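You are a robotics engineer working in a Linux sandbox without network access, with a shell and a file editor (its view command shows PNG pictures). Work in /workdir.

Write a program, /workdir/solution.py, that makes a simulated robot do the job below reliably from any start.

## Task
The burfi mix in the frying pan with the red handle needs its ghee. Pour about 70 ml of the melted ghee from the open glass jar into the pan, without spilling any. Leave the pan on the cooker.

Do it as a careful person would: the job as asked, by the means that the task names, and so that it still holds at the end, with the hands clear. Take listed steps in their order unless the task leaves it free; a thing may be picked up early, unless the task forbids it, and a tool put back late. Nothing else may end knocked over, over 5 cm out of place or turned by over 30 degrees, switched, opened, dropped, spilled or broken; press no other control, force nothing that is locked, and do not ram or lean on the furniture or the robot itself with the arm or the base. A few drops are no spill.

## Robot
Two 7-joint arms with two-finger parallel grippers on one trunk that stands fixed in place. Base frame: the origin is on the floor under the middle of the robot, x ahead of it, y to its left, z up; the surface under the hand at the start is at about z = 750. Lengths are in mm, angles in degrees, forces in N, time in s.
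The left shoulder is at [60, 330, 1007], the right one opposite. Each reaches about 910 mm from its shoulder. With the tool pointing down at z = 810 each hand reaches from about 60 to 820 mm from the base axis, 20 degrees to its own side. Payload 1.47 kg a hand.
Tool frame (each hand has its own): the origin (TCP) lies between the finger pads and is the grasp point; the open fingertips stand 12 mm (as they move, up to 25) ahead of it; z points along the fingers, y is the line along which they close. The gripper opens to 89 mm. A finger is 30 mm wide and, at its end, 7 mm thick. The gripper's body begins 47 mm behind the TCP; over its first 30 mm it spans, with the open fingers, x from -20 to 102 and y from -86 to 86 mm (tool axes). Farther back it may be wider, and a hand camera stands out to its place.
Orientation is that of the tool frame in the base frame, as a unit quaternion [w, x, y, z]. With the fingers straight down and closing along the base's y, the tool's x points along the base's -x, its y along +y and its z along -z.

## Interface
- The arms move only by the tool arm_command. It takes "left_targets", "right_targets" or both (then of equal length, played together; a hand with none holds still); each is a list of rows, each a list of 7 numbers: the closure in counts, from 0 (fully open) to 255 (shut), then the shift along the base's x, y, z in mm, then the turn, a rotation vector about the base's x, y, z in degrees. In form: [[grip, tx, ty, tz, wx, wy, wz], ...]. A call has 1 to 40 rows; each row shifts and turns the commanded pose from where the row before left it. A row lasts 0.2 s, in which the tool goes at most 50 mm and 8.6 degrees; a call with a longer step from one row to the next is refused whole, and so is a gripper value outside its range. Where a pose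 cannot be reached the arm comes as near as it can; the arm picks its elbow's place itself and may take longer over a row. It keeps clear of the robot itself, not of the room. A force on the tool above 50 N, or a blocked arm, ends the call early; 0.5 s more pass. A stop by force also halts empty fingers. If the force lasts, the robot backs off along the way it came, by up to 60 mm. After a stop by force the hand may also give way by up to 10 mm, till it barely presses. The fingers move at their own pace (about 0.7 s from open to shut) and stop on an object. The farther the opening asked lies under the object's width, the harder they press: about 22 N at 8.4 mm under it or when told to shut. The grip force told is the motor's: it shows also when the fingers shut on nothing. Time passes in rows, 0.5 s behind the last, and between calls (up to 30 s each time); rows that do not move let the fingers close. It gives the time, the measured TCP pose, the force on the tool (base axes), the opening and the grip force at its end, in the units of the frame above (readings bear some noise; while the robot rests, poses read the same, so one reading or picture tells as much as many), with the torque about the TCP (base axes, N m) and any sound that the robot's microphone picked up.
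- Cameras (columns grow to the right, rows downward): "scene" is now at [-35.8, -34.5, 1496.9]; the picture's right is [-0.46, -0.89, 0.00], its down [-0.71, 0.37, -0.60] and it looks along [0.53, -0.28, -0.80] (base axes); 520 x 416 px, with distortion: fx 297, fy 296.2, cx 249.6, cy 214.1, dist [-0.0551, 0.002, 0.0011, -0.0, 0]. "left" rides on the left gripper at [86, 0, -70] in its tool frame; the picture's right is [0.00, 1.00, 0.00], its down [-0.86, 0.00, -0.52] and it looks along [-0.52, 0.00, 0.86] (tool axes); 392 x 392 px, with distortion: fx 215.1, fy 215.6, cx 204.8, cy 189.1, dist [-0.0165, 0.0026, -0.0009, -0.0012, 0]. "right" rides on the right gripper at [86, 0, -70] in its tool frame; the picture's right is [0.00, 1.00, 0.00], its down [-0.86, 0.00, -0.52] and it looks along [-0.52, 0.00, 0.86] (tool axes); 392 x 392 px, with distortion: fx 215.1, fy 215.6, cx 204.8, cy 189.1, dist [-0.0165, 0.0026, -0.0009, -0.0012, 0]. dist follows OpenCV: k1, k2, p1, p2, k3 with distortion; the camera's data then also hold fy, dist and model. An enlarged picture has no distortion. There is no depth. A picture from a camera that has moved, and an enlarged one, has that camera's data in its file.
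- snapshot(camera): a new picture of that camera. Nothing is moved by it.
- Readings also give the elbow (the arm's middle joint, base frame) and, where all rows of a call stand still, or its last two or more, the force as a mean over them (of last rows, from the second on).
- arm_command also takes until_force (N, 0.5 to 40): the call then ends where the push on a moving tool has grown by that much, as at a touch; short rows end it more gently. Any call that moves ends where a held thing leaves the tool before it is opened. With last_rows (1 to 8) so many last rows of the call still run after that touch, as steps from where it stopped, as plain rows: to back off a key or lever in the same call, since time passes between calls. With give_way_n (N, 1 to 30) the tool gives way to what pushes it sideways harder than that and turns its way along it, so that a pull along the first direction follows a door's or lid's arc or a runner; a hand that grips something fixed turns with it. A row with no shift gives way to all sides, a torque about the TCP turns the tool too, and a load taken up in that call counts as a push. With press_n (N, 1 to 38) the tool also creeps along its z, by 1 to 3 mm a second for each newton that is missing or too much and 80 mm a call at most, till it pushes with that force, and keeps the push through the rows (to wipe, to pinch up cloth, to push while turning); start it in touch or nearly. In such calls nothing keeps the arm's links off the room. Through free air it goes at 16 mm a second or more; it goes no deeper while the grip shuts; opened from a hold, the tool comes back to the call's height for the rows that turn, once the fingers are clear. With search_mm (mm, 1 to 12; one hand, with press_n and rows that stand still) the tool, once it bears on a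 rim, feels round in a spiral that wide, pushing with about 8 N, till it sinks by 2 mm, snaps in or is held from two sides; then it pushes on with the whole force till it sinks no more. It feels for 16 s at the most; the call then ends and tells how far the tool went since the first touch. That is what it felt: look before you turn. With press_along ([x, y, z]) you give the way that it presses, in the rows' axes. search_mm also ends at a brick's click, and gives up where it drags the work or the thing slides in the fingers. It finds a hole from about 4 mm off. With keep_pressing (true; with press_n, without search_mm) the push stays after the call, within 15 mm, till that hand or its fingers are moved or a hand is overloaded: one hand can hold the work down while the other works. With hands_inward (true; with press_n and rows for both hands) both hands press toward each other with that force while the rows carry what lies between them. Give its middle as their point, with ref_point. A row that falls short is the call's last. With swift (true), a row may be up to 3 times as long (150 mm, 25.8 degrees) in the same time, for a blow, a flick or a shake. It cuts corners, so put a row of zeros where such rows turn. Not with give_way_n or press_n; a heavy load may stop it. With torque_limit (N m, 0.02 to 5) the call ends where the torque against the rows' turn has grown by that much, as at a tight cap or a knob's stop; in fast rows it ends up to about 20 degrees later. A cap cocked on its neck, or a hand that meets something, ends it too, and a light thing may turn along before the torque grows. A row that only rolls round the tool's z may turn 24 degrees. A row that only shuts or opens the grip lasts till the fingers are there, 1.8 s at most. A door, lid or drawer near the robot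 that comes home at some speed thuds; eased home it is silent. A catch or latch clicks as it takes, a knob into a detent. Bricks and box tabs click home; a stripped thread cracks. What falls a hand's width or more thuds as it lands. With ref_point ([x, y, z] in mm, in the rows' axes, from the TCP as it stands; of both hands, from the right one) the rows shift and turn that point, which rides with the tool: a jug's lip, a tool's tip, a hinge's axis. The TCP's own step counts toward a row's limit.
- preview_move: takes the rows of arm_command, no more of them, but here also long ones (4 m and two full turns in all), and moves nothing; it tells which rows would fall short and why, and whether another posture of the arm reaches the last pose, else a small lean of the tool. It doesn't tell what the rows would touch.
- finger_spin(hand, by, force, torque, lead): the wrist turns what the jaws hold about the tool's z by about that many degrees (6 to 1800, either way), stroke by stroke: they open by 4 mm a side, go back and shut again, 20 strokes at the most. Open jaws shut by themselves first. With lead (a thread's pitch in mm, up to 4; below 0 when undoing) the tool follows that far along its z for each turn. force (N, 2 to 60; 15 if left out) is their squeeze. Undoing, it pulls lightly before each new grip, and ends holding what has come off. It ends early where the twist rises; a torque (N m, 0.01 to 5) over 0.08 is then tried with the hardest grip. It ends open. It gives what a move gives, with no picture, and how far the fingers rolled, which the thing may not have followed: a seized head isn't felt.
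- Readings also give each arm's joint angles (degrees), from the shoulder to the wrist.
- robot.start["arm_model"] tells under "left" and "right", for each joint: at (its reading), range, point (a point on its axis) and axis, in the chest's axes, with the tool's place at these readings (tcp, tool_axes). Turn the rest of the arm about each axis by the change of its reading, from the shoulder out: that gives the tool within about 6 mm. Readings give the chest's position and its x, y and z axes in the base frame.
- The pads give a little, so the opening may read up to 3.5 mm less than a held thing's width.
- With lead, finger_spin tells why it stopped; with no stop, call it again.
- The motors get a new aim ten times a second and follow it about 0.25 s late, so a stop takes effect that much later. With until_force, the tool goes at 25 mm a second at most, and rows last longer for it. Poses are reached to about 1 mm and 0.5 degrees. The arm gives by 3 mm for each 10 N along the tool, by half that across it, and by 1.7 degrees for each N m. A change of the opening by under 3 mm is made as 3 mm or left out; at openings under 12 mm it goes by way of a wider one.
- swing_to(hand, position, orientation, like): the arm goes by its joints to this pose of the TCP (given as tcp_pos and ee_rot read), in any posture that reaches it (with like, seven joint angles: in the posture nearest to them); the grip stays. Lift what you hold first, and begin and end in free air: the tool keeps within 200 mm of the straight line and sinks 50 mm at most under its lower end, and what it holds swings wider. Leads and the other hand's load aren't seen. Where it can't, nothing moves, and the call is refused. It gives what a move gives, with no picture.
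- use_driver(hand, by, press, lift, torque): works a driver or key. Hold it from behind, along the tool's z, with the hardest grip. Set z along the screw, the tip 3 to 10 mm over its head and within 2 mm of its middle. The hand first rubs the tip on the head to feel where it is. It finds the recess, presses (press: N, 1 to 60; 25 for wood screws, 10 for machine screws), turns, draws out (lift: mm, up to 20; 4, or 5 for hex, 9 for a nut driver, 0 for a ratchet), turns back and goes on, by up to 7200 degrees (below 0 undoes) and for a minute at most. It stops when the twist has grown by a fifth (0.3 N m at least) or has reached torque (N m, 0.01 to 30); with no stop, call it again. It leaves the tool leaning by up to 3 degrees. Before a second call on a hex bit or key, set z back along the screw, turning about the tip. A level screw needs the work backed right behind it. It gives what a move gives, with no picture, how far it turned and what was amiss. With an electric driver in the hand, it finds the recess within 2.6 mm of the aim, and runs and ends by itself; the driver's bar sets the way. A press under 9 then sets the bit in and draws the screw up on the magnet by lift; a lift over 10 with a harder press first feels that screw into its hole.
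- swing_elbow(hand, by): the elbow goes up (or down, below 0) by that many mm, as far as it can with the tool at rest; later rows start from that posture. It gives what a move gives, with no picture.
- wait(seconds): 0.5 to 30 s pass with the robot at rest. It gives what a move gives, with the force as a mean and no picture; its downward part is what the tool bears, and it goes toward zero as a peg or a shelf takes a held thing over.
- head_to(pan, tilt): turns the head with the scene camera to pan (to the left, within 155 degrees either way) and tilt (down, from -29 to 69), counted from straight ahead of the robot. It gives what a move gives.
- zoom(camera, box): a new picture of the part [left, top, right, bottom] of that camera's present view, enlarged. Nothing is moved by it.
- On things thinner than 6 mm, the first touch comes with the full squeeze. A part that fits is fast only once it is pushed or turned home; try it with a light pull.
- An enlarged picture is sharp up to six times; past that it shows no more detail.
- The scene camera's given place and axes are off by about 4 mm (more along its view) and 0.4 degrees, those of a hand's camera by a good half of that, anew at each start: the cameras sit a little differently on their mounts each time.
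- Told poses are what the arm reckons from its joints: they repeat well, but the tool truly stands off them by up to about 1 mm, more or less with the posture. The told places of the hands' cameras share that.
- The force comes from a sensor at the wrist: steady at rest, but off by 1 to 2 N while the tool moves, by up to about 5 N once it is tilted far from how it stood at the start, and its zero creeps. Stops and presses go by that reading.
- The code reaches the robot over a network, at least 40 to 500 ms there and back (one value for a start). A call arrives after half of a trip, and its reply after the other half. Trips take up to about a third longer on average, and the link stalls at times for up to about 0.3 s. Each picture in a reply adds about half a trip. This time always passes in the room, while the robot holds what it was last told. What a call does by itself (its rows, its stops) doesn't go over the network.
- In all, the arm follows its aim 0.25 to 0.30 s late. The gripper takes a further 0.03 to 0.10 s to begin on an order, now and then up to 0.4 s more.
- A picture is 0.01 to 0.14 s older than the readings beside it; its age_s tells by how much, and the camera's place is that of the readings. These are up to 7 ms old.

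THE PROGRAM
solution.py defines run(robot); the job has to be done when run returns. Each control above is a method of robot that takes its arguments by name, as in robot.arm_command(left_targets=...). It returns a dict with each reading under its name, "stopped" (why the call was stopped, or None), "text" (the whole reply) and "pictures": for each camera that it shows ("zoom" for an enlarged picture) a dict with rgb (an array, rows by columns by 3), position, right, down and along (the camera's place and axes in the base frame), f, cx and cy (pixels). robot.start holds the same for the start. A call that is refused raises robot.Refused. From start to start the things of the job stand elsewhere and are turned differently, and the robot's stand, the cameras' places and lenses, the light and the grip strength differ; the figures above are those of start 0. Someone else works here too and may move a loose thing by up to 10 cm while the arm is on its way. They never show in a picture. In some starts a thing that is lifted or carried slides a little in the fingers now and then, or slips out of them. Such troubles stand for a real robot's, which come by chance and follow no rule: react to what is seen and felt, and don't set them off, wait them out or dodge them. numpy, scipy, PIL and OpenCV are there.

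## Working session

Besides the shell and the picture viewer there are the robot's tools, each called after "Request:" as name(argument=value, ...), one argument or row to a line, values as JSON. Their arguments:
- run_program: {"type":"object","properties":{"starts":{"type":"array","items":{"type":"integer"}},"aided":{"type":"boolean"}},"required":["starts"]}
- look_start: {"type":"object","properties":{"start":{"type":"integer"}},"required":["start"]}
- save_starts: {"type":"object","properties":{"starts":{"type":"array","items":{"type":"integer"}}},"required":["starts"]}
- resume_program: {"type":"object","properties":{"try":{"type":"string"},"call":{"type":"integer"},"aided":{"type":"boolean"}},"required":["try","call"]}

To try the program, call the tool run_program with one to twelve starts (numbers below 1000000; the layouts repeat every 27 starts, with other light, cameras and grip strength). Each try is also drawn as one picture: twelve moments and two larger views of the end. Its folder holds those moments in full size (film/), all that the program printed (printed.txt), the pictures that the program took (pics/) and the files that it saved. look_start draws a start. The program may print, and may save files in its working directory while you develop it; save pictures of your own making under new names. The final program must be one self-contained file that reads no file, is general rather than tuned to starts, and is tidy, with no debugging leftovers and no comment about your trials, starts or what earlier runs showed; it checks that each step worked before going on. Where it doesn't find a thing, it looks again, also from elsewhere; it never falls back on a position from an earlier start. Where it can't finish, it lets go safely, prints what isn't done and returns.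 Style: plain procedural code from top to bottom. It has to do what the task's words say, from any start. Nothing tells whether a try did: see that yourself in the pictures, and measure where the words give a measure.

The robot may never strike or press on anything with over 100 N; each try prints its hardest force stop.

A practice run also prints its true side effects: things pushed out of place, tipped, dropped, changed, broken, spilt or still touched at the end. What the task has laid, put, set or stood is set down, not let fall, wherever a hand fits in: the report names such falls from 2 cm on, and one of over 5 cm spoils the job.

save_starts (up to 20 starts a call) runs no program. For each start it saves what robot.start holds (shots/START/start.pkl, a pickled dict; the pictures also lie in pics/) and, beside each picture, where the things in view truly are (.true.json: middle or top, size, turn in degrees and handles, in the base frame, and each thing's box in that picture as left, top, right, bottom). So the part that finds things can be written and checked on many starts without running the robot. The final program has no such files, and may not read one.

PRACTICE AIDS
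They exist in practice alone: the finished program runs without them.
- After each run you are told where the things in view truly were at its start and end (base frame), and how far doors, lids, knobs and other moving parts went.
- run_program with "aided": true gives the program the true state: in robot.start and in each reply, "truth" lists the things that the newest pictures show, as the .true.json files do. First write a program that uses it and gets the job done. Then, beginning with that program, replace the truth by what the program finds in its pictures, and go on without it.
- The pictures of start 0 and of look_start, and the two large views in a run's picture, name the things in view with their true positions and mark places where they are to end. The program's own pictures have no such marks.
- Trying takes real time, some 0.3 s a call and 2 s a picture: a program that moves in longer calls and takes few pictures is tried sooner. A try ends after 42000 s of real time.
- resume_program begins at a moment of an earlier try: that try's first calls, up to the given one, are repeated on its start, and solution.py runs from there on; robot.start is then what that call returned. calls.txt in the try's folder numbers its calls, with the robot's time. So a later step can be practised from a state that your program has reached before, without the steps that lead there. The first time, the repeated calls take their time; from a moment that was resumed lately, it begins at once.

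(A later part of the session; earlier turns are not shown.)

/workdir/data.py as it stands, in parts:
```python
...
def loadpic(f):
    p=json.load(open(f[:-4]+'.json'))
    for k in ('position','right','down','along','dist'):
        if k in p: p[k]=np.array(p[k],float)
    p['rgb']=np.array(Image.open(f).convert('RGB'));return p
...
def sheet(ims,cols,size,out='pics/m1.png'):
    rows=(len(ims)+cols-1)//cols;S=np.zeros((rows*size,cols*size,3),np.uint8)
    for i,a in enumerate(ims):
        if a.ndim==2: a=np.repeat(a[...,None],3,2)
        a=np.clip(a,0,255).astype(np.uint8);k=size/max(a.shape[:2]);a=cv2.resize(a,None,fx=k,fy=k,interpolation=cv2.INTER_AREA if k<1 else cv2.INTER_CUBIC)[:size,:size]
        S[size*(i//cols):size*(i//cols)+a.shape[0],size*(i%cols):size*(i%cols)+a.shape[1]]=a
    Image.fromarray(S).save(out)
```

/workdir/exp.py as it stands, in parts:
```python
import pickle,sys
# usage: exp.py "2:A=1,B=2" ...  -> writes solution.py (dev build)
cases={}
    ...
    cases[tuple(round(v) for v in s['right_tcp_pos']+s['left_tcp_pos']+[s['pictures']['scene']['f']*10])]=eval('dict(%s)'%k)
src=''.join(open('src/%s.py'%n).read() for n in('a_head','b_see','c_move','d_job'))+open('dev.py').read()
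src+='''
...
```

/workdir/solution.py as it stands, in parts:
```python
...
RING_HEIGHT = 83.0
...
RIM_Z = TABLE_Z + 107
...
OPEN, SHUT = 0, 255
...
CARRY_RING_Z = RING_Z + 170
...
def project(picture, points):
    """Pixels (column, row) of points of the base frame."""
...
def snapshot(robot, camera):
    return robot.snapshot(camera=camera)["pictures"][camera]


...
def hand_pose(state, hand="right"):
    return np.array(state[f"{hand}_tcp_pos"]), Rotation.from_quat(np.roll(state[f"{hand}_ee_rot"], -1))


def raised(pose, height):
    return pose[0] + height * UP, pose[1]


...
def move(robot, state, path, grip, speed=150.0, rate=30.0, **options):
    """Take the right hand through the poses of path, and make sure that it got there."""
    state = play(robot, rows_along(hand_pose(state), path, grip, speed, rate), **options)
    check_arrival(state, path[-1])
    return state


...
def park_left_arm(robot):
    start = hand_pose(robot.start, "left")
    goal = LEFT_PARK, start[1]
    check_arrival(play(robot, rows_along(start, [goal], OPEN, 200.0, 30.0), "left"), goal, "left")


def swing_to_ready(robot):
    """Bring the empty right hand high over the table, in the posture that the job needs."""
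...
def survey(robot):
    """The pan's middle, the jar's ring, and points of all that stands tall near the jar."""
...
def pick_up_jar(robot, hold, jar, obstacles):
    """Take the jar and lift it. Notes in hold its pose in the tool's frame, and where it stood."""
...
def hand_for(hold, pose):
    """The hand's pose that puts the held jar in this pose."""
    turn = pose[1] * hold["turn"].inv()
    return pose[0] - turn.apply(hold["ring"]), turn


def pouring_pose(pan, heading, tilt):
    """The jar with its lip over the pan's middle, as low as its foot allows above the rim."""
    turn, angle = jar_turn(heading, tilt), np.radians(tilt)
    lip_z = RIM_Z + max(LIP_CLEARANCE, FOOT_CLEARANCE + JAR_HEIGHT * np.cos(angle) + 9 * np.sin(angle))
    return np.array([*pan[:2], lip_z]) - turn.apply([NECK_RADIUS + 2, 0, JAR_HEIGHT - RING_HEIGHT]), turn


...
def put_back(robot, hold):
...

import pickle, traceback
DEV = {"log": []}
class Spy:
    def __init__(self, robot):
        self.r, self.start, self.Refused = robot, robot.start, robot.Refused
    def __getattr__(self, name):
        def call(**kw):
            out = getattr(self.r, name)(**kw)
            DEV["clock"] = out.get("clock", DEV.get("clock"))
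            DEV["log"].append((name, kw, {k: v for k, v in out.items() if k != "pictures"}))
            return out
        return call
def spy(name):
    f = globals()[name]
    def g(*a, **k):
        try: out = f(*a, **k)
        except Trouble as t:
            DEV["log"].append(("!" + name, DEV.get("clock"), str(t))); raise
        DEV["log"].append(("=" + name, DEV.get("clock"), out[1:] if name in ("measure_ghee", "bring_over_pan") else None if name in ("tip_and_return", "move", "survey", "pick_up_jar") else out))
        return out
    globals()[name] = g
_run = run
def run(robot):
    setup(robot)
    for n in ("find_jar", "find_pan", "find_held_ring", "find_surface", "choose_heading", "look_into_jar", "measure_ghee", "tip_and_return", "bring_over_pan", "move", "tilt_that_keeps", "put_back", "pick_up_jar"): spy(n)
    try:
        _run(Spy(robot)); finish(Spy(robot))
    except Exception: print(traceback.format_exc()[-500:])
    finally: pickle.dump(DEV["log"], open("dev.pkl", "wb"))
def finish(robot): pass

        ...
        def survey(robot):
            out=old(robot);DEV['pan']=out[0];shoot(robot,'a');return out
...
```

View /workdir/pics/m1.png

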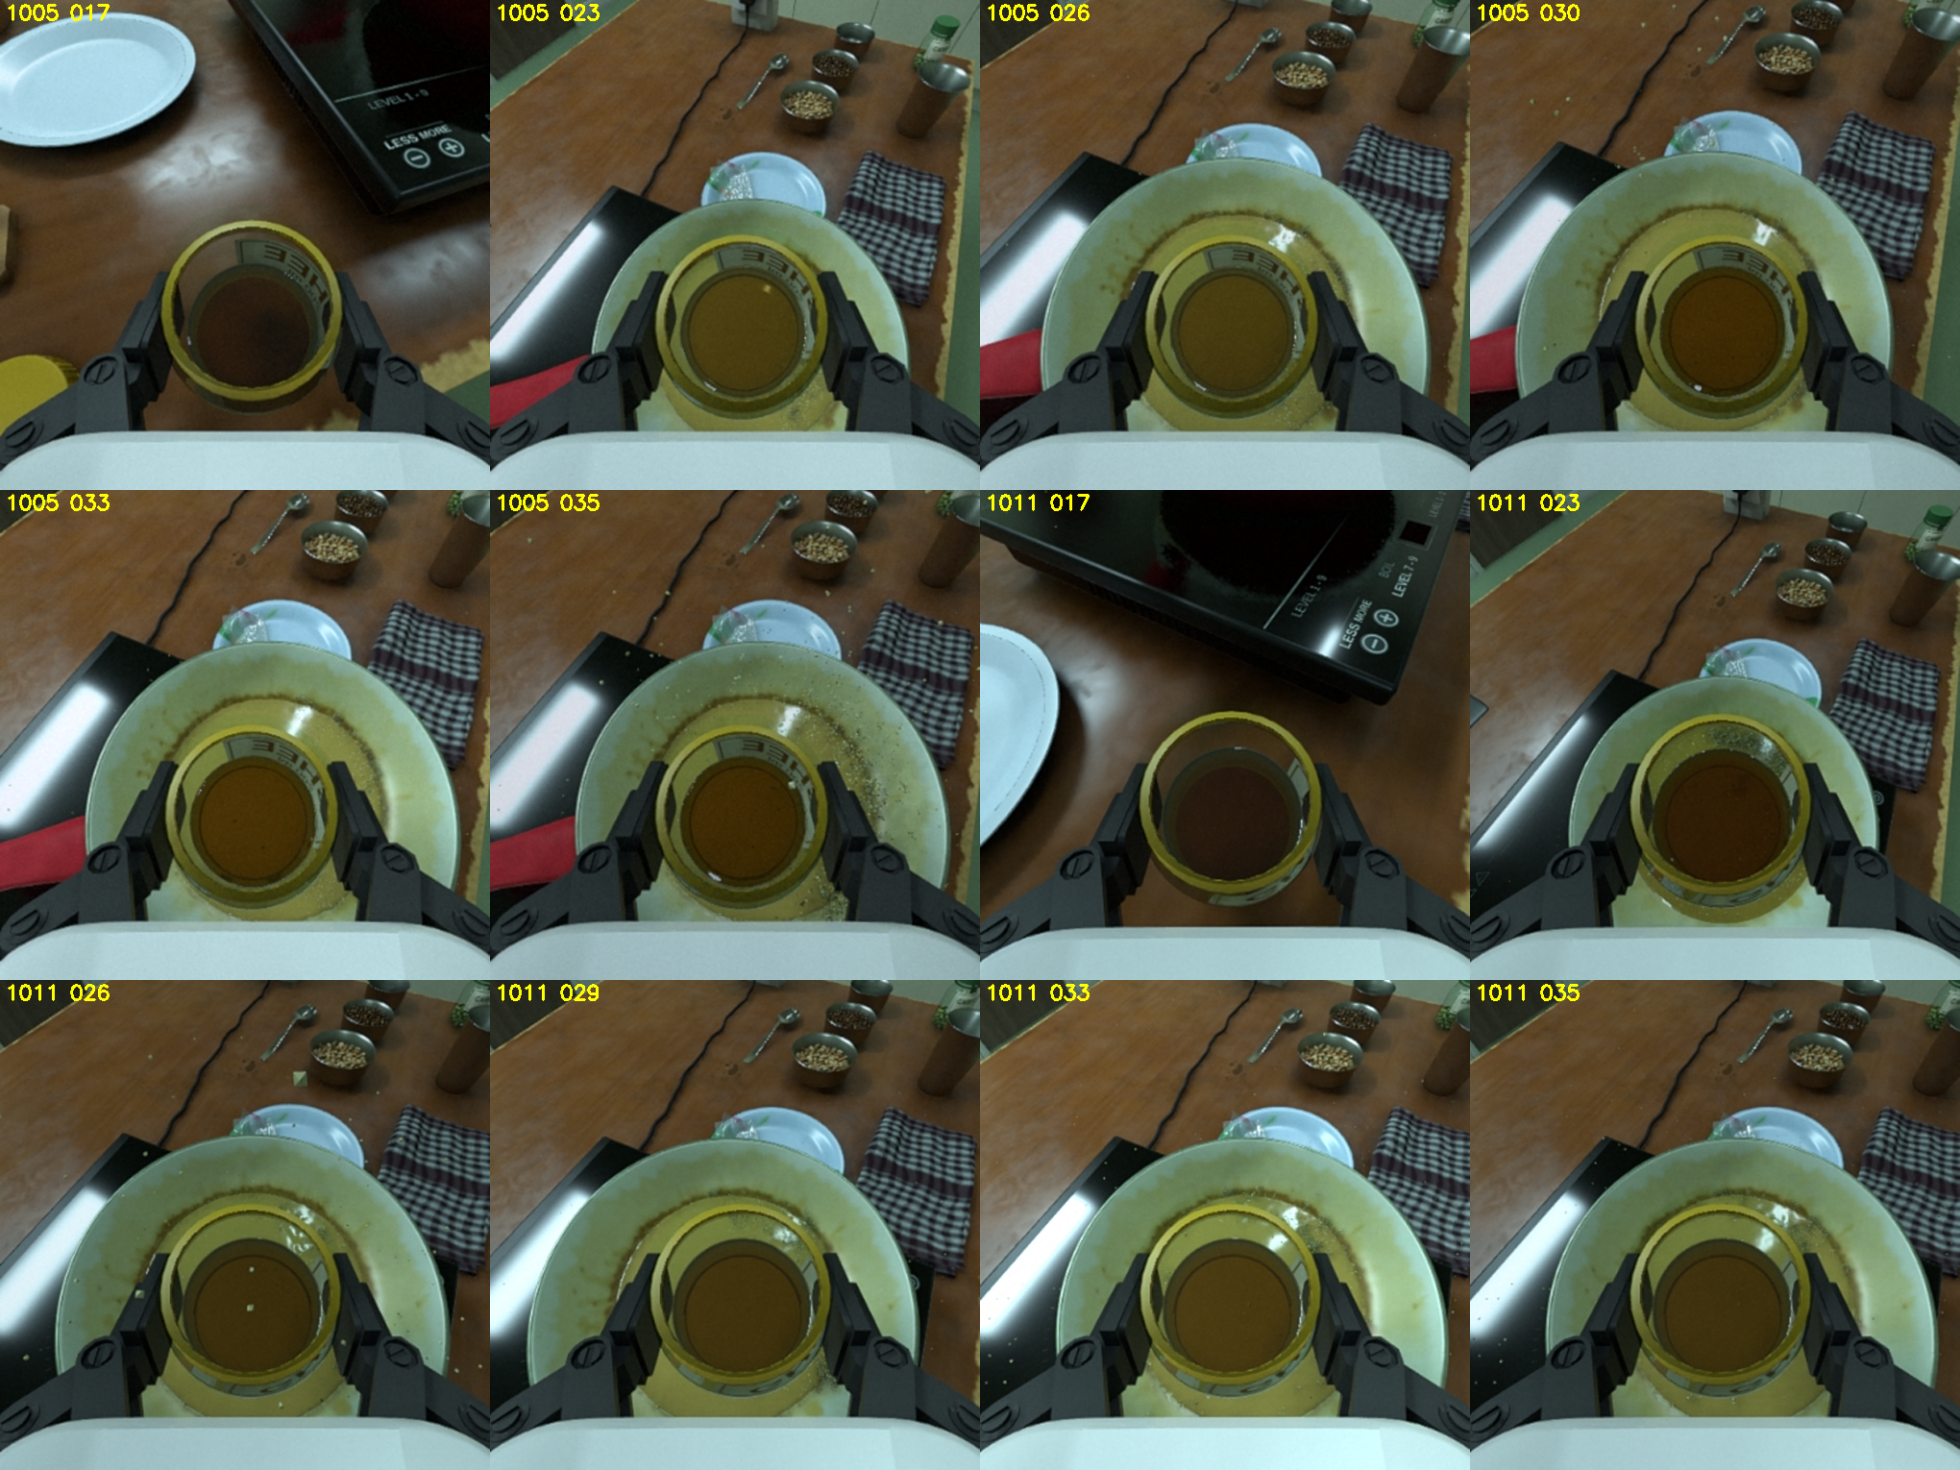

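```bash
cd /workdir && cat watch.py && cat runs/020_start1011/printed.txt && python3 -c "
from data import *
ims=[np.array(Image.open(f).convert('RGB')) for r in ('020_start1005','020_start1011') for f in [f'runs/{r}/pics/004_zoom.png']+sorted(glob.glob(f'runs/{r}/film/*'))[5:7]]
print([a.shape for a in ims])
sheet(ims,3,520)
"
```

```text
from data import *
import sys
exec(open('src/a_head.py').read()+open('src/b_see.py').read())
ims=[];idx=eval(sys.argv[1]);size=int(sys.argv[2])
for r in sys.argv[3:]:
    pan,P=pickle.load(open(f'runs/{r}/w.pkl','rb'));g=level_grid(np.r_[pan[:2],824],112,0.6)
    for i in idx:
        t,p=P[i];a=np.ascontiguousarray(np.nan_to_num(colours_at(p,g))[::-1,::-1]).astype(np.uint8)
        cv2.putText(a,'%.0f'%t,(5,30),0,1,(255,0,0),2);ims.append(a)
sheet(ims,len(idx) if len(idx)<7 else (len(idx)+1)//2,size)
Poured about 73 ml of ghee into the pan.
[(417, 520, 3), (400, 640, 3), (400, 640, 3), (417, 520, 3), (400, 640, 3), (400, 640, 3)]
```

View /workdir/pics/m1.png

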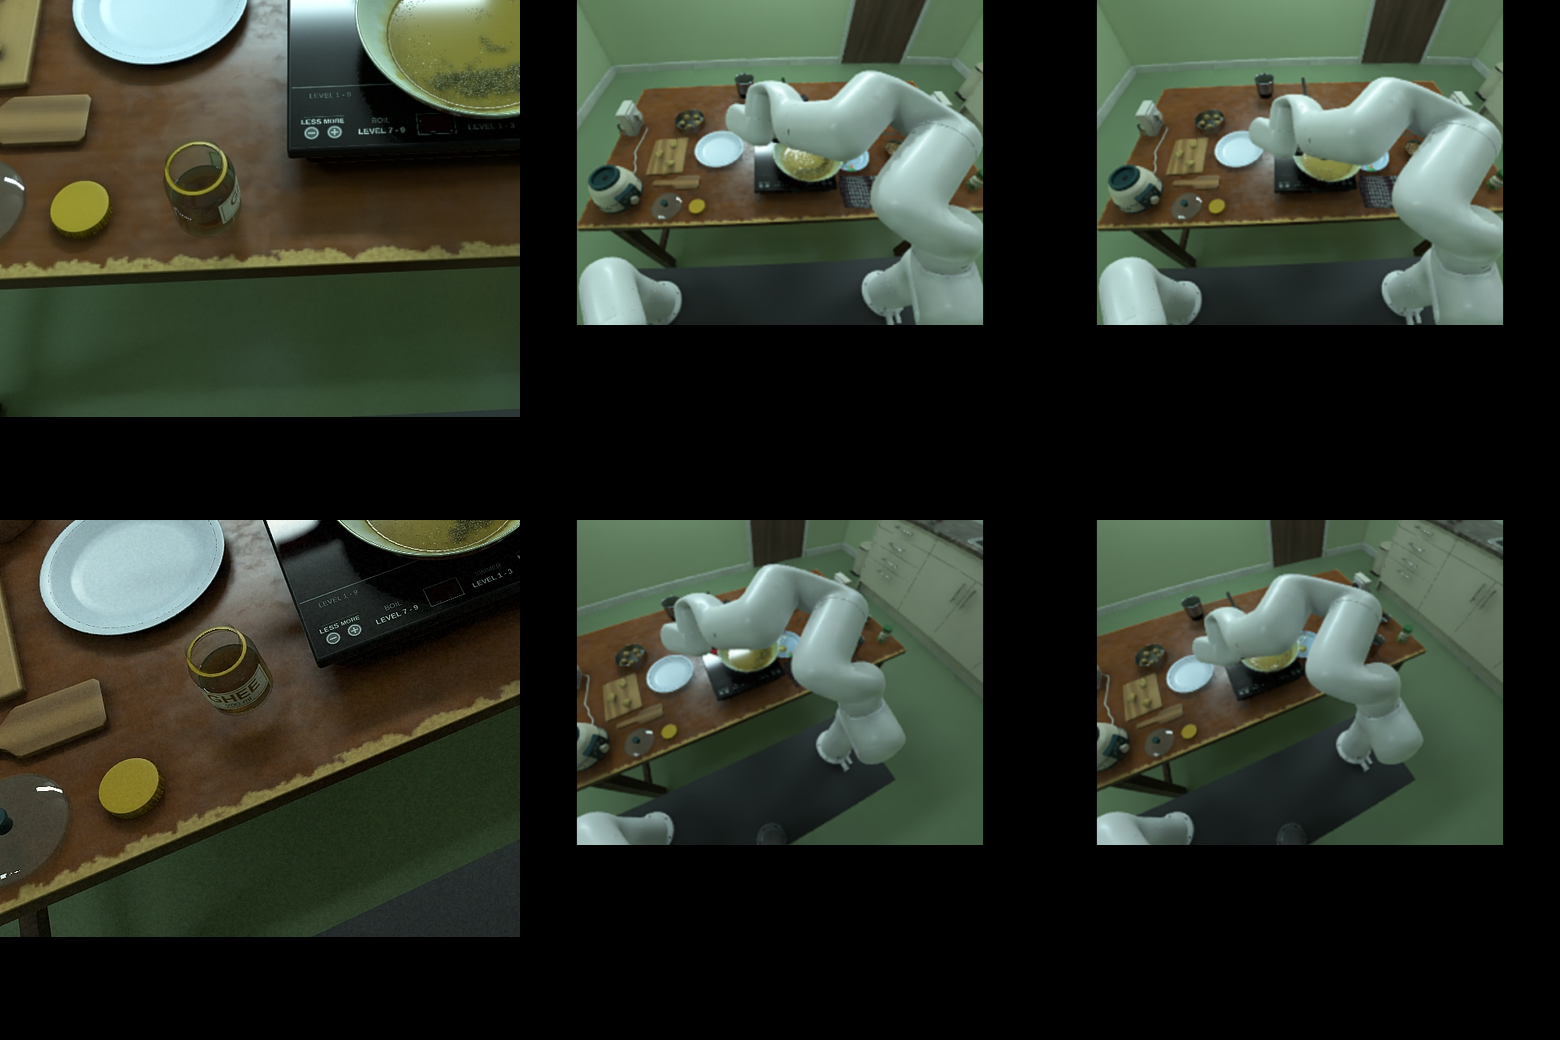

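```bash
cd /workdir && cat > hover.py <<'EOF'
import sys
src=''.join(open('src/%s.py'%n).read() for n in('a_head','b_see','c_move','d_job'))
src+='''
import pickle, traceback
STAGES=%s;N=%s;GAP=%s
def run(robot):
    P=[];hold={}
    def watch(tag,n=N):
        for k in range(n):
            st=robot.wait(seconds=GAP)
            p=robot.zoom(camera='scene',box=box)['pictures']['zoom']
            P.append((tag,st['clock'],{k:p.get(k) for k in('rgb','position','right','down','along','f','cx','cy')}))
    try:
        park_left_arm(robot)
        pan,jar,obstacles=survey(robot)
        pic=snapshot(robot,'scene');m=project(pic,pan+[-45,-15,-35]);box=[int(m[0]-50),int(m[1]-40),int(m[0]+50),int(m[1]+40)]
        state=swing_to_ready(robot)
        watch('ready',3)
        state=pick_up_jar(robot,hold,jar,obstacles)
        watch('lifted',4)
        first=True
        for h in STAGES:
            p,t=pouring_pose(pan,-65,0);p[2]=RIM_Z+h+RING_HEIGHT
            path=[hand_for(hold,(p,t))]
            if first: path=[raised(hand_pose(state),max(0,p[2]-CARRY_RING_Z))]+path;first=False
            state=move(robot,state,path,SHUT)
            watch(str(h))
        put_back(robot,hold)
        watch('end',2)
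    except Exception: print(traceback.format_exc()[-500:])
    finally: pickle.dump((pan,P),open('w.pkl','wb'))
'''%tuple(sys.argv[1:4])
open('solution.py','w').write(src)
EOF
python3 hover.py "(170,110,63,35,13)" 6 1.5 && python3 -m py_compile solution.py
```

```text
(no output)
```

Request:
run_program(
  starts=[1011],
)

```text
start 1011: the program ran to its end; ended at 157 s after 110 calls; force stops 0; side effects: none; picture: runs/021_start1011/film.png
truly, at the start (base frame, mm): ghee jar middle [436.0, 84.0, 799.0], turned -95.0 degrees; frying pan middle [588.0, -164.0, 854.0], turned 43.0 degrees; minus key middle [414.0, -25.0, 811.0], slid to -0.0 (shut 0.0, open 0.0); ghee jar lid middle [370.0, 210.0, 757.0], turned 90.0 degrees; plus key middle [414.0, -48.0, 811.0], slid to -0.0 (shut 0.0, open 0.0); mixer jar lid middle [378.0, 325.0, 769.0], turned 90.0 degrees; wooden paddle middle [482.0, 312.0, 755.0], turned 90.0 degrees; heat key middle [414.0, -252.0, 811.0], slid to -0.0 (shut 0.0, open 0.0); power key middle [414.0, -275.0, 811.0], slid to -0.0 (shut 0.0, open 0.0); speed knob middle [384.0, 427.0, 800.0], turned to 0.0 degrees (shut 0.0, open 120.0); burfi portion middle [568.0, 349.0, 771.0]; white plate middle [649.0, 155.0, 760.0], turned 90.0 degrees
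truly, at the end (base frame, mm): ghee jar middle [438.0, 84.0, 799.0], turned -96.0 degrees; frying pan middle [588.0, -164.0, 854.0], turned 43.0 degrees; ghee jar lid middle [370.0, 210.0, 757.0], turned 90.0 degrees; minus key middle [414.0, -25.0, 811.0], slid to -0.0 (shut 0.0, open 0.0); plus key middle [414.0, -48.0, 811.0], slid to -0.0 (shut 0.0, open 0.0); wooden paddle middle [482.0, 312.0, 755.0], turned 90.0 degrees; mixer jar lid middle [378.0, 325.0, 769.0], turned 90.0 degrees; white plate middle [649.0, 155.0, 760.0], turned 90.0 degrees; burfi portion middle [568.0, 349.0, 771.0]; speed knob middle [384.0, 427.0, 800.0], turned to 0.0 degrees (shut 0.0, open 120.0); mixer grinder middle [434.0, 513.0, 816.0], turned -30.0 degrees; wooden board middle [625.0, 375.0, 756.0], turned 93.0 degrees; induction cooker middle [582.0, -150.0, 781.0], turned 90.0 degrees; burfi portion middle [623.0, 407.0, 772.0]; burfi portion middle [678.0, 358.0, 771.0]; heat key middle [414.0, -252.0, 811.0], slid to -0.0 (shut 0.0, open 0.0)
truly, parts that move: minus key slides from 0 (shut) to 0 (open) mm: -0 at the start, -0 to -0 on the way, -0 at the end; plus key slides from 0 (shut) to 0 (open) mm: -0 at the start, -0 to -0 on the way, -0 at the end; heat key slides from 0 (shut) to 0 (open) mm: -0 at the start, -0 to -0 on the way, -0 at the end; power key slides from 0 (shut) to 0 (open) mm: -0 at the start, -0 to -0 on the way, -0 at the end; speed knob turns from 0 (shut) to 120 (open) degrees: 0 at the start, 0 to 0 on the way, 0 at the end
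```

```bash
cd /workdir && cat > hov2.py <<'EOF'
from data import *
import sys
r=sys.argv[1];pan,P=pickle.load(open(f'runs/{r}/w.pkl','rb'))
ims=[];prev=None
for tag,t,p in P:
    a=p['rgb'].copy();cv2.putText(a,f'{tag} {t:.0f}',(5,40),0,1.4,(255,0,0),3);ims.append(a)
idx=eval(sys.argv[2]) if len(sys.argv)>2 else range(len(ims))
ims=[ims[i] for i in idx];c=int(sys.argv[3]) if len(sys.argv)>3 else 8
w=1900//c;h=w*417//520;S=np.zeros(((len(ims)+c-1)//c*h,c*w,3),np.uint8)
for i,a in enumerate(ims): S[i//c*h:i//c*h+h,i%c*w:i%c*w+w]=cv2.resize(a,(w,h),interpolation=cv2.INTER_AREA)
Image.fromarray(S).save('pics/m1.png')
EOF
python3 hov2.py 021_start1011 "[0,2,3,6,7,12,13,18,19,24,25,30,31,33,36,38]" 4
```

```text
(no output)
```

View /workdir/pics/m1.png

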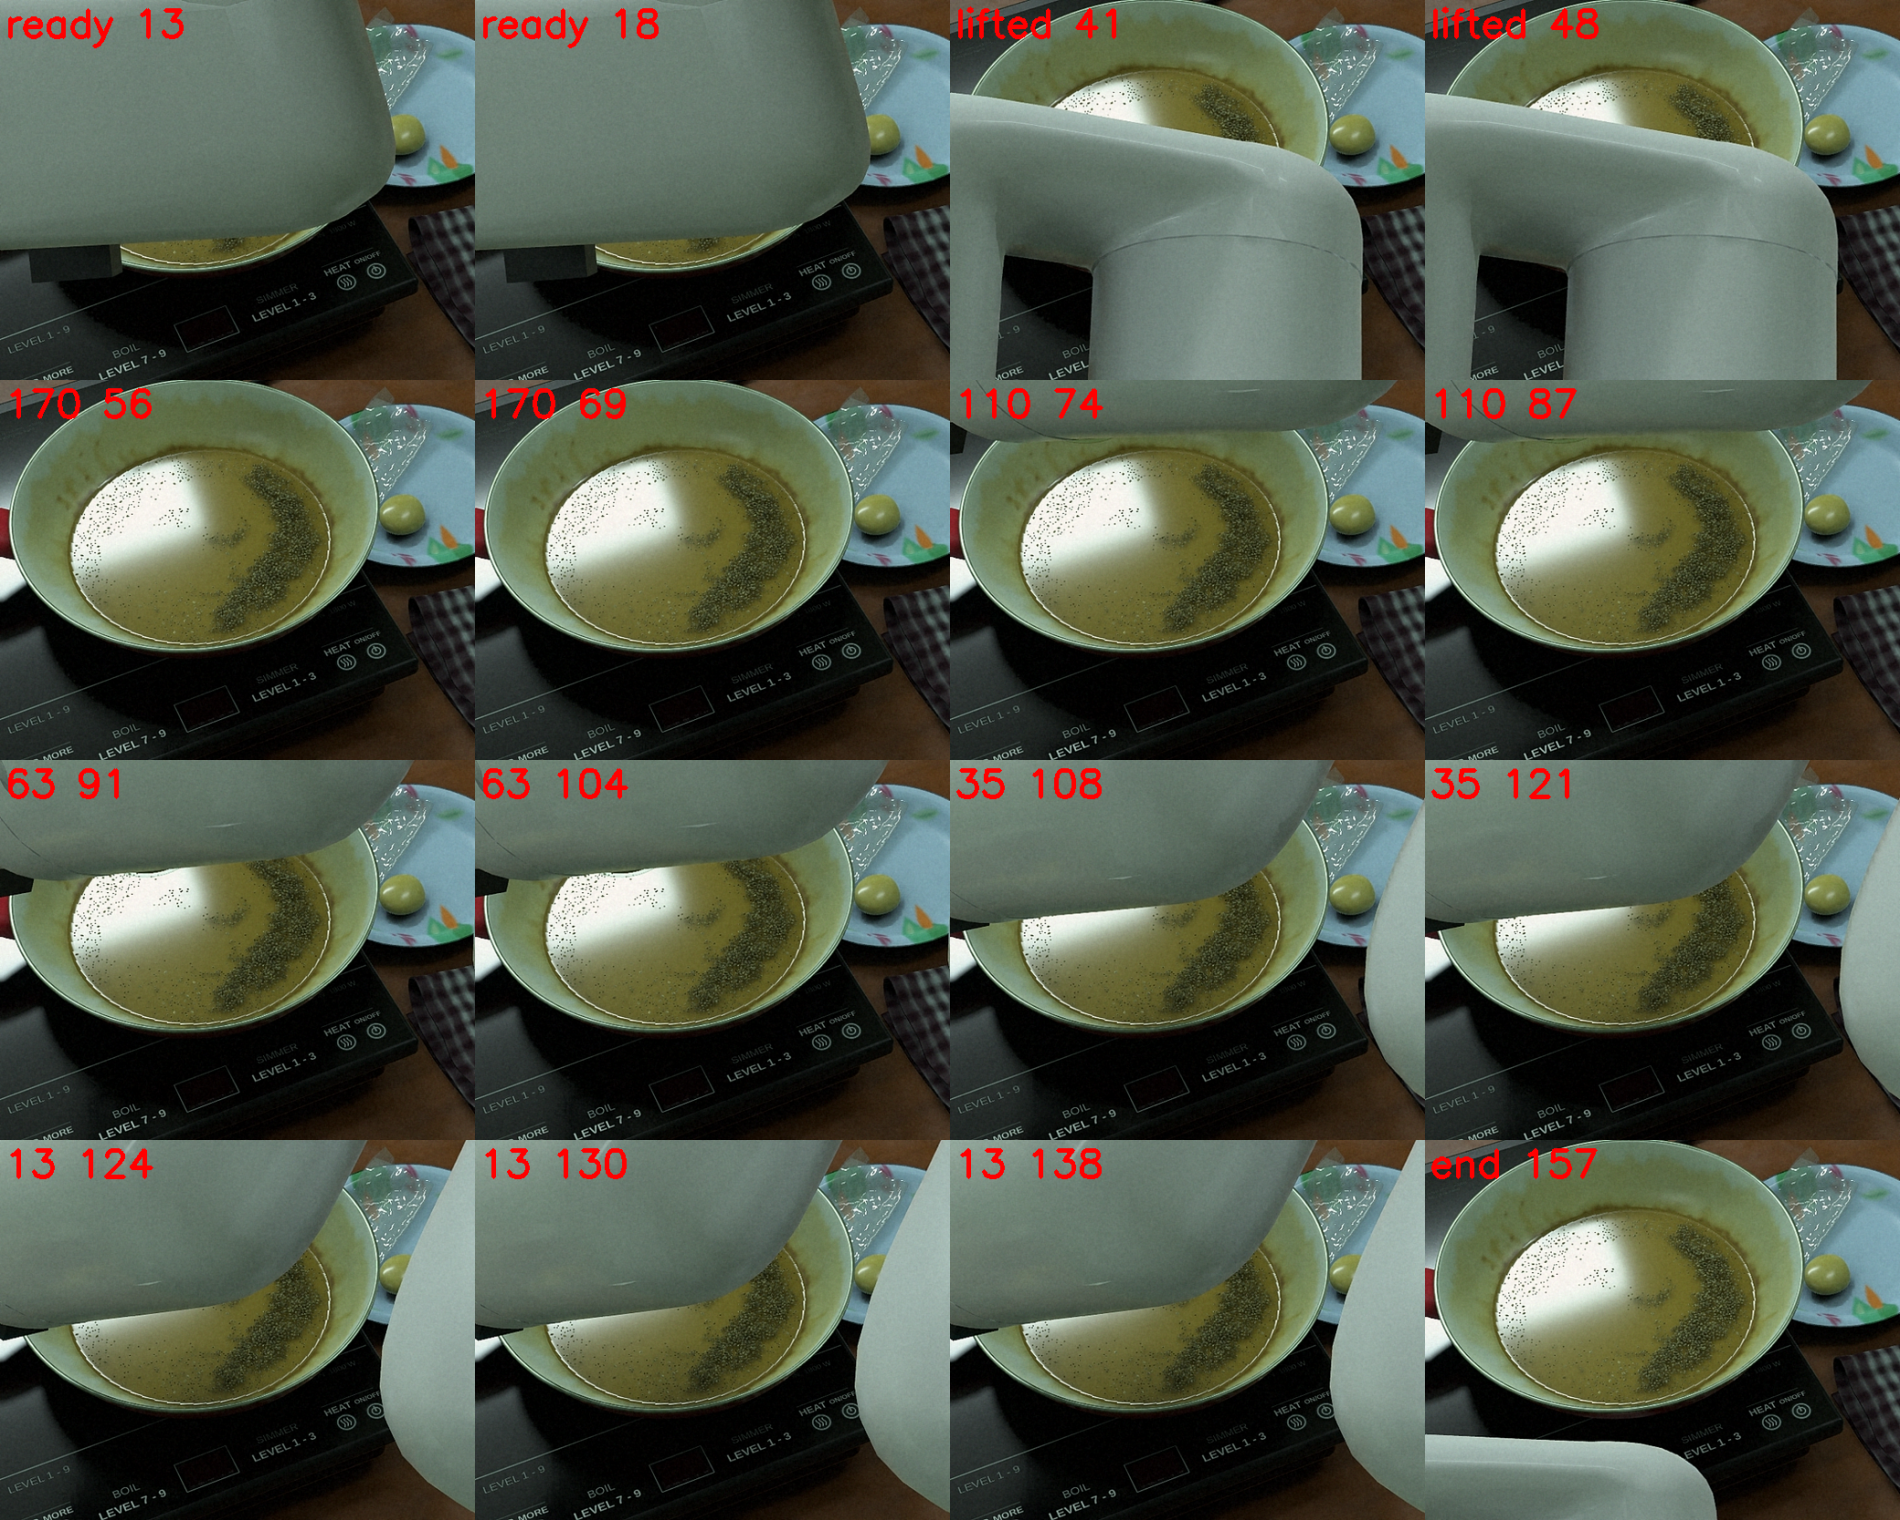

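```bash
cd /workdir && python3 - <<'EOF'
import pickle,numpy as np
L=pickle.load(open('runs/020_start1011/dev.pkl','rb'));n=0
for e in L:
    if e[0][0] in '=!': continue
    n+=1
    if 13<=n<=27 and e[0]=='arm_command':
        r=np.array(e[1]['right_targets']);print(n,len(r),r[:,1:].sum(0).round(1),r[0].round(1),r[-1].round(1));print('    ',e[2]['clock'],e[2]['right_tcp_pos'],e[2]['right_contact_force'],e[2]['right_opening'],e[2]['right_elbow'],e[2]['right_joint angles'],[l for l in e[2]['text'].split('\n') if 'sound' in l.lower() or 'heard' in l.lower()])
EOF
cat > look.py <<'EOF'
import sys
src=''.join(open('src/%s.py'%n).read() for n in('a_head','b_see','c_move'))
src+='''
import pickle
def run(robot):
    P=[];pan=np.array([%s,RIM_Z])
    pic=snapshot(robot,'scene');m=project(pic,pan+[-45,-15,-35]);box=[int(m[0]-50),int(m[1]-40),int(m[0]+50),int(m[1]+40)]
    for k in range(8):
        p=robot.zoom(camera='scene',box=box)
        st=robot.wait(seconds=.5 if k<5 else 3)
        p=p['pictures']['zoom']
        P.append(('r',st['clock'],{k:p.get(k) for k in('rgb','position','right','down','along','f','cx','cy')}))
    pickle.dump((pan,P),open('w.pkl','wb'))
'''%sys.argv[1]
open('solution.py','w').write(src)
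EOF
python3 look.py 588,-164
```

```text
13 1 [0 0 0 0 0 0] [255   0   0   0   0   0   0] [255   0   0   0   0   0   0]
     24.6 [434.8, 91.0, 805.7] [-0.6, 0.6, 0.5] 67.3 [119.1, -54.9, 1103.9] [83.0, 61.9, -28.2, 68.1, -23.1, 88.9, 128.4] []
16 11 [  0.   0. 170.   0.   0.   0.] [255.    0.    0.   15.5   0.    0.    0. ] [255.    0.    0.   15.5   0.    0.    0. ]
     28.5 [434.9, 91.2, 976.7] [-0.6, 0.6, -2.3] 67.0 [109.9, -82.1, 1163.0] [84.9, 49.5, -31.8, 62.9, -27.4, 102.1, 117.4] []
18 11 [ 102.5 -254.6    3.6    0.    -0.    -5. ] [255.    0.    0.    3.6  -0.   -0.    0. ] [255.   10.3 -25.5   0.    0.   -0.   -0.5]
     31.7 [537.5, -163.3, 979.8] [-0.5, 0.8, -2.2] 67.0 [120.0, -194.9, 1265.2] [80.1, 21.7, -43.8, 108.4, -44.0, 76.1, 120.3] []
20 2 [  2.4  -6.1 -49.5   0.    0.1   0. ] [ 2.55e+02  1.20e+00 -3.10e+00 -2.47e+01  0.00e+00  1.00e-01  0.00e+00] [ 2.55e+02  1.20e+00 -3.10e+00 -2.47e+01  0.00e+00  1.00e-01  0.00e+00]
     33.3 [540.5, -170.2, 931.0] [-0.2, 0.6, -2.2] 67.0 [128.8, -177.9, 1254.0] [77.7, 25.9, -42.5, 111.3, -43.3, 70.1, 124.0] []
21 1 [-0.6  0.8 -0.7  0.   0.1  0. ] [ 2.55e+02 -6.00e-01  8.00e-01 -7.00e-01  0.00e+00  1.00e-01  0.00e+00] [ 2.55e+02 -6.00e-01  8.00e-01 -7.00e-01  0.00e+00  1.00e-01  0.00e+00]
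     34.4 [540.1, -169.0, 929.6] [-0.5, 0.6, -2.0] 67.0 [130.0, -178.1, 1253.1] [77.4, 26.1, -42.3, 111.0, -42.7, 70.2, 123.4] []
24 2 [-10.8  -6.2   2.   -0.1  -0.3   0.1] [ 2.55e+02 -5.40e+00 -3.10e+00  1.00e+00 -1.00e-01 -2.00e-01  0.00e+00] [ 2.55e+02 -5.40e+00 -3.10e+00  1.00e+00 -1.00e-01 -2.00e-01  0.00e+00]
     36.4 [528.6, -175.3, 931.5] [-0.3, 0.7, -2.2] 67.0 [124.0, -187.0, 1260.1] [79.1, 23.5, -42.8, 114.0, -44.4, 70.7, 125.3] []
27 3 [22.  10.4 -0.1  0.1  0.   0.1] [255.    7.3   3.5  -0.    0.    0.    0. ] [255.    7.3   3.5  -0.    0.    0.    0. ]
     38.6 [551.1, -164.6, 931.0] [-0.6, 0.7, -2.5] 67.0 [134.9, -170.8, 1246.9] [76.1, 28.1, -41.8, 108.4, -42.1, 70.1, 122.6] []
```

Request:
resume_program(
  try="020_start1011",
  call=18,
)

```text
start 1011: the program ran to its end; ended at 53 s after 17 calls; force stops 0; side effects: none; picture: runs/022_start1011/film.png
truly, at the start (base frame, mm): ghee jar middle [436.0, 84.0, 799.0], turned -95.0 degrees; frying pan middle [588.0, -164.0, 854.0], turned 43.0 degrees; minus key middle [414.0, -25.0, 811.0], slid to -0.0 (shut 0.0, open 0.0); ghee jar lid middle [370.0, 210.0, 757.0], turned 90.0 degrees; plus key middle [414.0, -48.0, 811.0], slid to -0.0 (shut 0.0, open 0.0); mixer jar lid middle [378.0, 325.0, 769.0], turned 90.0 degrees; wooden paddle middle [482.0, 312.0, 755.0], turned 90.0 degrees; heat key middle [414.0, -252.0, 811.0], slid to -0.0 (shut 0.0, open 0.0); power key middle [414.0, -275.0, 811.0], slid to -0.0 (shut 0.0, open 0.0); speed knob middle [384.0, 427.0, 800.0], turned to 0.0 degrees (shut 0.0, open 120.0); burfi portion middle [568.0, 349.0, 771.0]; white plate middle [649.0, 155.0, 760.0], turned 90.0 degrees
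truly, at the end (base frame, mm): ghee jar middle [540.0, -170.0, 972.0], turned -103.0 degrees; frying pan middle [588.0, -164.0, 854.0], turned 43.0 degrees; induction cooker middle [582.0, -150.0, 781.0], turned 90.0 degrees; heat key middle [414.0, -252.0, 811.0], slid to -0.0 (shut 0.0, open 0.0); power key middle [414.0, -275.0, 811.0], slid to -0.0 (shut 0.0, open 0.0); plus key middle [414.0, -48.0, 811.0], slid to -0.0 (shut 0.0, open 0.0); minus key middle [414.0, -25.0, 811.0], slid to -0.0 (shut 0.0, open 0.0); ghee lump middle [562.0, -372.0, 763.0]; polythene sheet middle [623.0, -367.0, 764.0], its own corners [[685.0, -409.0, 771.0], [613.0, -294.0, 776.0], [614.0, -307.0, 777.0], [668.0, -408.0, 797.0]], 44% lying open; flowered plate middle [587.0, -391.0, 760.0], turned 90.0 degrees; mixer grinder middle [434.0, 513.0, 816.0], turned -30.0 degrees; speed knob middle [384.0, 427.0, 800.0], turned to 0.0 degrees (shut 0.0, open 120.0); checked towel middle [405.0, -442.0, 754.0], its own corners [[462.0, -548.0, 751.0], [459.0, -324.0, 751.0], [340.0, -340.0, 763.0], [344.0, -559.0, 757.0]], 34% lying open; white plate middle [649.0, 155.0, 760.0], turned 90.0 degrees; mixer jar lid middle [378.0, 325.0, 769.0], turned 90.0 degrees
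truly, parts that move: minus key slides from 0 (shut) to 0 (open) mm: -0 at the start, -0 to -0 on the way, -0 at the end; plus key slides from 0 (shut) to 0 (open) mm: -0 at the start, -0 to -0 on the way, -0 at the end; heat key slides from 0 (shut) to 0 (open) mm: -0 at the start, -0 to -0 on the way, -0 at the end; power key slides from 0 (shut) to 0 (open) mm: -0 at the start, -0 to -0 on the way, -0 at the end; speed knob turns from 0 (shut) to 120 (open) degrees: 0 at the start, 0 to 0 on the way, 0 at the end
```

Request:
resume_program(
  try="020_start1011",
  call=21,
)

```text
start 1011: the program ran to its end; ended at 56 s after 17 calls; force stops 0; side effects: spilled 8 ml or g; spilled 8 ml, and the words allow no drop; something was spilt; picture: runs/023_start1011/film.png
truly, at the start (base frame, mm): ghee jar middle [436.0, 84.0, 799.0], turned -95.0 degrees; frying pan middle [588.0, -164.0, 854.0], turned 43.0 degrees; minus key middle [414.0, -25.0, 811.0], slid to -0.0 (shut 0.0, open 0.0); ghee jar lid middle [370.0, 210.0, 757.0], turned 90.0 degrees; plus key middle [414.0, -48.0, 811.0], slid to -0.0 (shut 0.0, open 0.0); mixer jar lid middle [378.0, 325.0, 769.0], turned 90.0 degrees; wooden paddle middle [482.0, 312.0, 755.0], turned 90.0 degrees; heat key middle [414.0, -252.0, 811.0], slid to -0.0 (shut 0.0, open 0.0); power key middle [414.0, -275.0, 811.0], slid to -0.0 (shut 0.0, open 0.0); speed knob middle [384.0, 427.0, 800.0], turned to 0.0 degrees (shut 0.0, open 120.0); burfi portion middle [568.0, 349.0, 771.0]; white plate middle [649.0, 155.0, 760.0], turned 90.0 degrees
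truly, at the end (base frame, mm): ghee jar middle [542.0, -175.0, 921.0], turned -108.0 degrees; frying pan middle [588.0, -164.0, 854.0], turned 43.0 degrees; induction cooker middle [582.0, -150.0, 781.0], turned 90.0 degrees; heat key middle [415.0, -252.0, 811.0], slid to -0.0 (shut 0.0, open 0.0); power key middle [415.0, -275.0, 811.0], slid to -0.0 (shut 0.0, open 0.0); ghee lump middle [562.0, -372.0, 763.0]; polythene sheet middle [623.0, -368.0, 763.0], its own corners [[684.0, -410.0, 770.0], [612.0, -294.0, 777.0], [616.0, -308.0, 779.0], [668.0, -409.0, 796.0]], 44% lying open; flowered plate middle [587.0, -391.0, 760.0], turned 90.0 degrees; checked towel middle [405.0, -442.0, 753.0], its own corners [[462.0, -548.0, 751.0], [459.0, -324.0, 751.0], [340.0, -340.0, 763.0], [344.0, -559.0, 756.0]], 34% lying open; mixer grinder middle [434.0, 513.0, 816.0], turned -30.0 degrees; speed knob middle [384.0, 427.0, 800.0], turned to 0.0 degrees (shut 0.0, open 120.0); white plate middle [649.0, 155.0, 760.0], turned 90.0 degrees; mixer jar lid middle [378.0, 325.0, 769.0], turned 90.0 degrees; ghee jar lid middle [370.0, 210.0, 757.0], turned 90.0 degrees
truly, parts that move: minus key slides from 0 (shut) to 0 (open) mm: -0 at the start, -0 to -0 on the way, -0 at the end; plus key slides from 0 (shut) to 0 (open) mm: -0 at the start, -0 to -0 on the way, -0 at the end; heat key slides from 0 (shut) to 0 (open) mm: -0 at the start, -0 to -0 on the way, -0 at the end; power key slides from 0 (shut) to 0 (open) mm: -0 at the start, -0 to -0 on the way, -0 at the end; speed knob turns from 0 (shut) to 120 (open) degrees: 0 at the start, 0 to 0 on the way, 0 at the end
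```

```bash
cd /workdir && python3 hov2.py 022_start1011 "[0,2,5,7]" 4 && cp pics/m1.png pics/m2.png && python3 hov2.py 023_start1011 "range(8)" 4 && python3 -c "
from PIL import Image
import numpy as np
Image.fromarray(np.vstack([np.array(Image.open('pics/m%d.png'%i)) for i in (2,1)])).save('pics/m1.png')"
```

```text
(no output)
```

View /workdir/pics/m1.png

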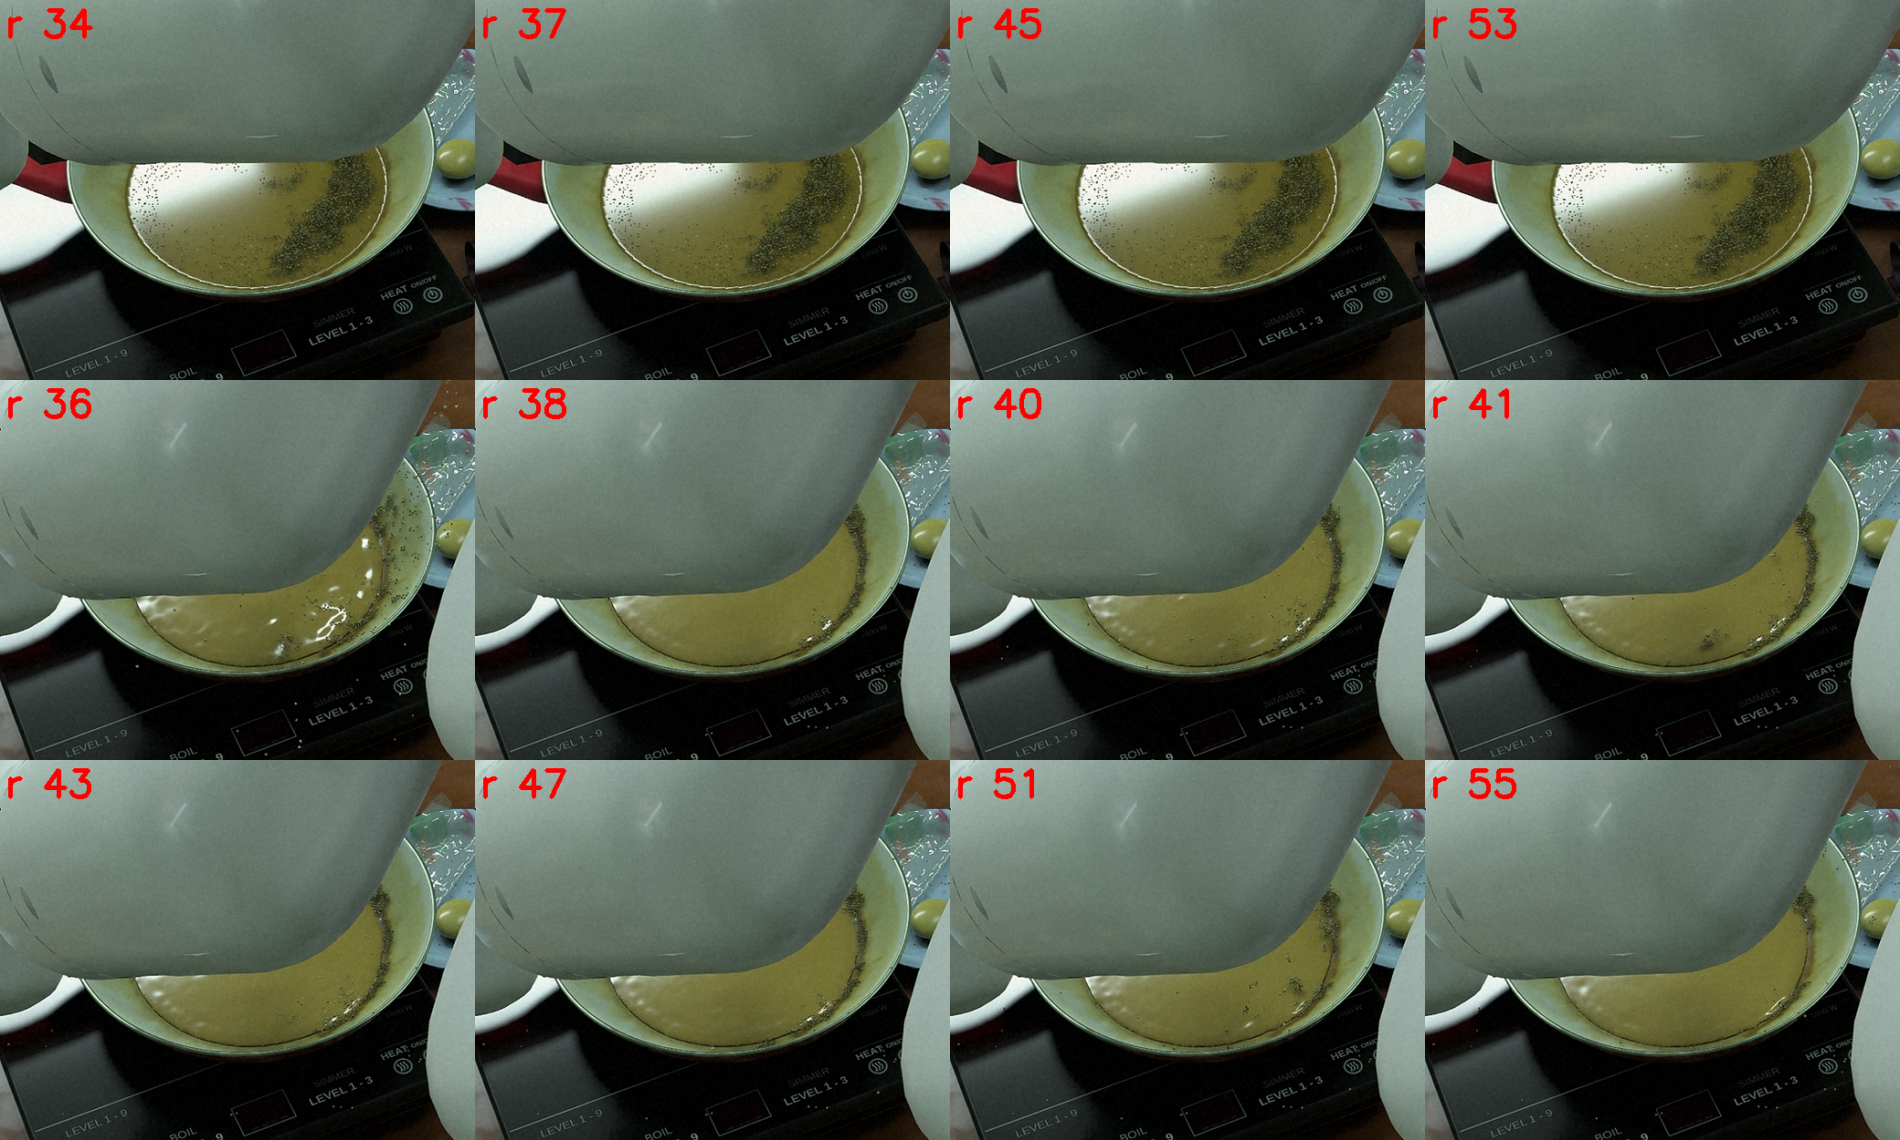

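```bash
cd /workdir && python3 -c "
from data import *
ims=[]
for r in ('019_start11','019_start14','019_start22','019_start3','020_start1003','020_start1012'):
    fs=sorted(glob.glob(f'runs/{r}/pics/*_right.png'))
    for f in [fs[i] for i in (-8,-6,-4,-3)]:
        a=loadpic(f)['rgb'][100:360,40:380].copy();a=cv2.resize(a,None,fx=1.4,fy=1.4,interpolation=cv2.INTER_CUBIC);cv2.putText(a,r[9:]+' '+f[-13:-10],(5,20),0,.7,(255,255,0),2);ims.append(a)
Image.fromarray(np.vstack([np.hstack(ims[i:i+4]) for i in range(0,len(ims),4)])[:1820]).save('pics/m1.png')
"; ls runs/*/w.pkl
```

```text
runs/017_start1/w.pkl
runs/017_start2/w.pkl
runs/017_start29/w.pkl
runs/017_start7/w.pkl
runs/021_start1011/w.pkl
runs/022_start1011/w.pkl
runs/023_start1011/w.pkl
```

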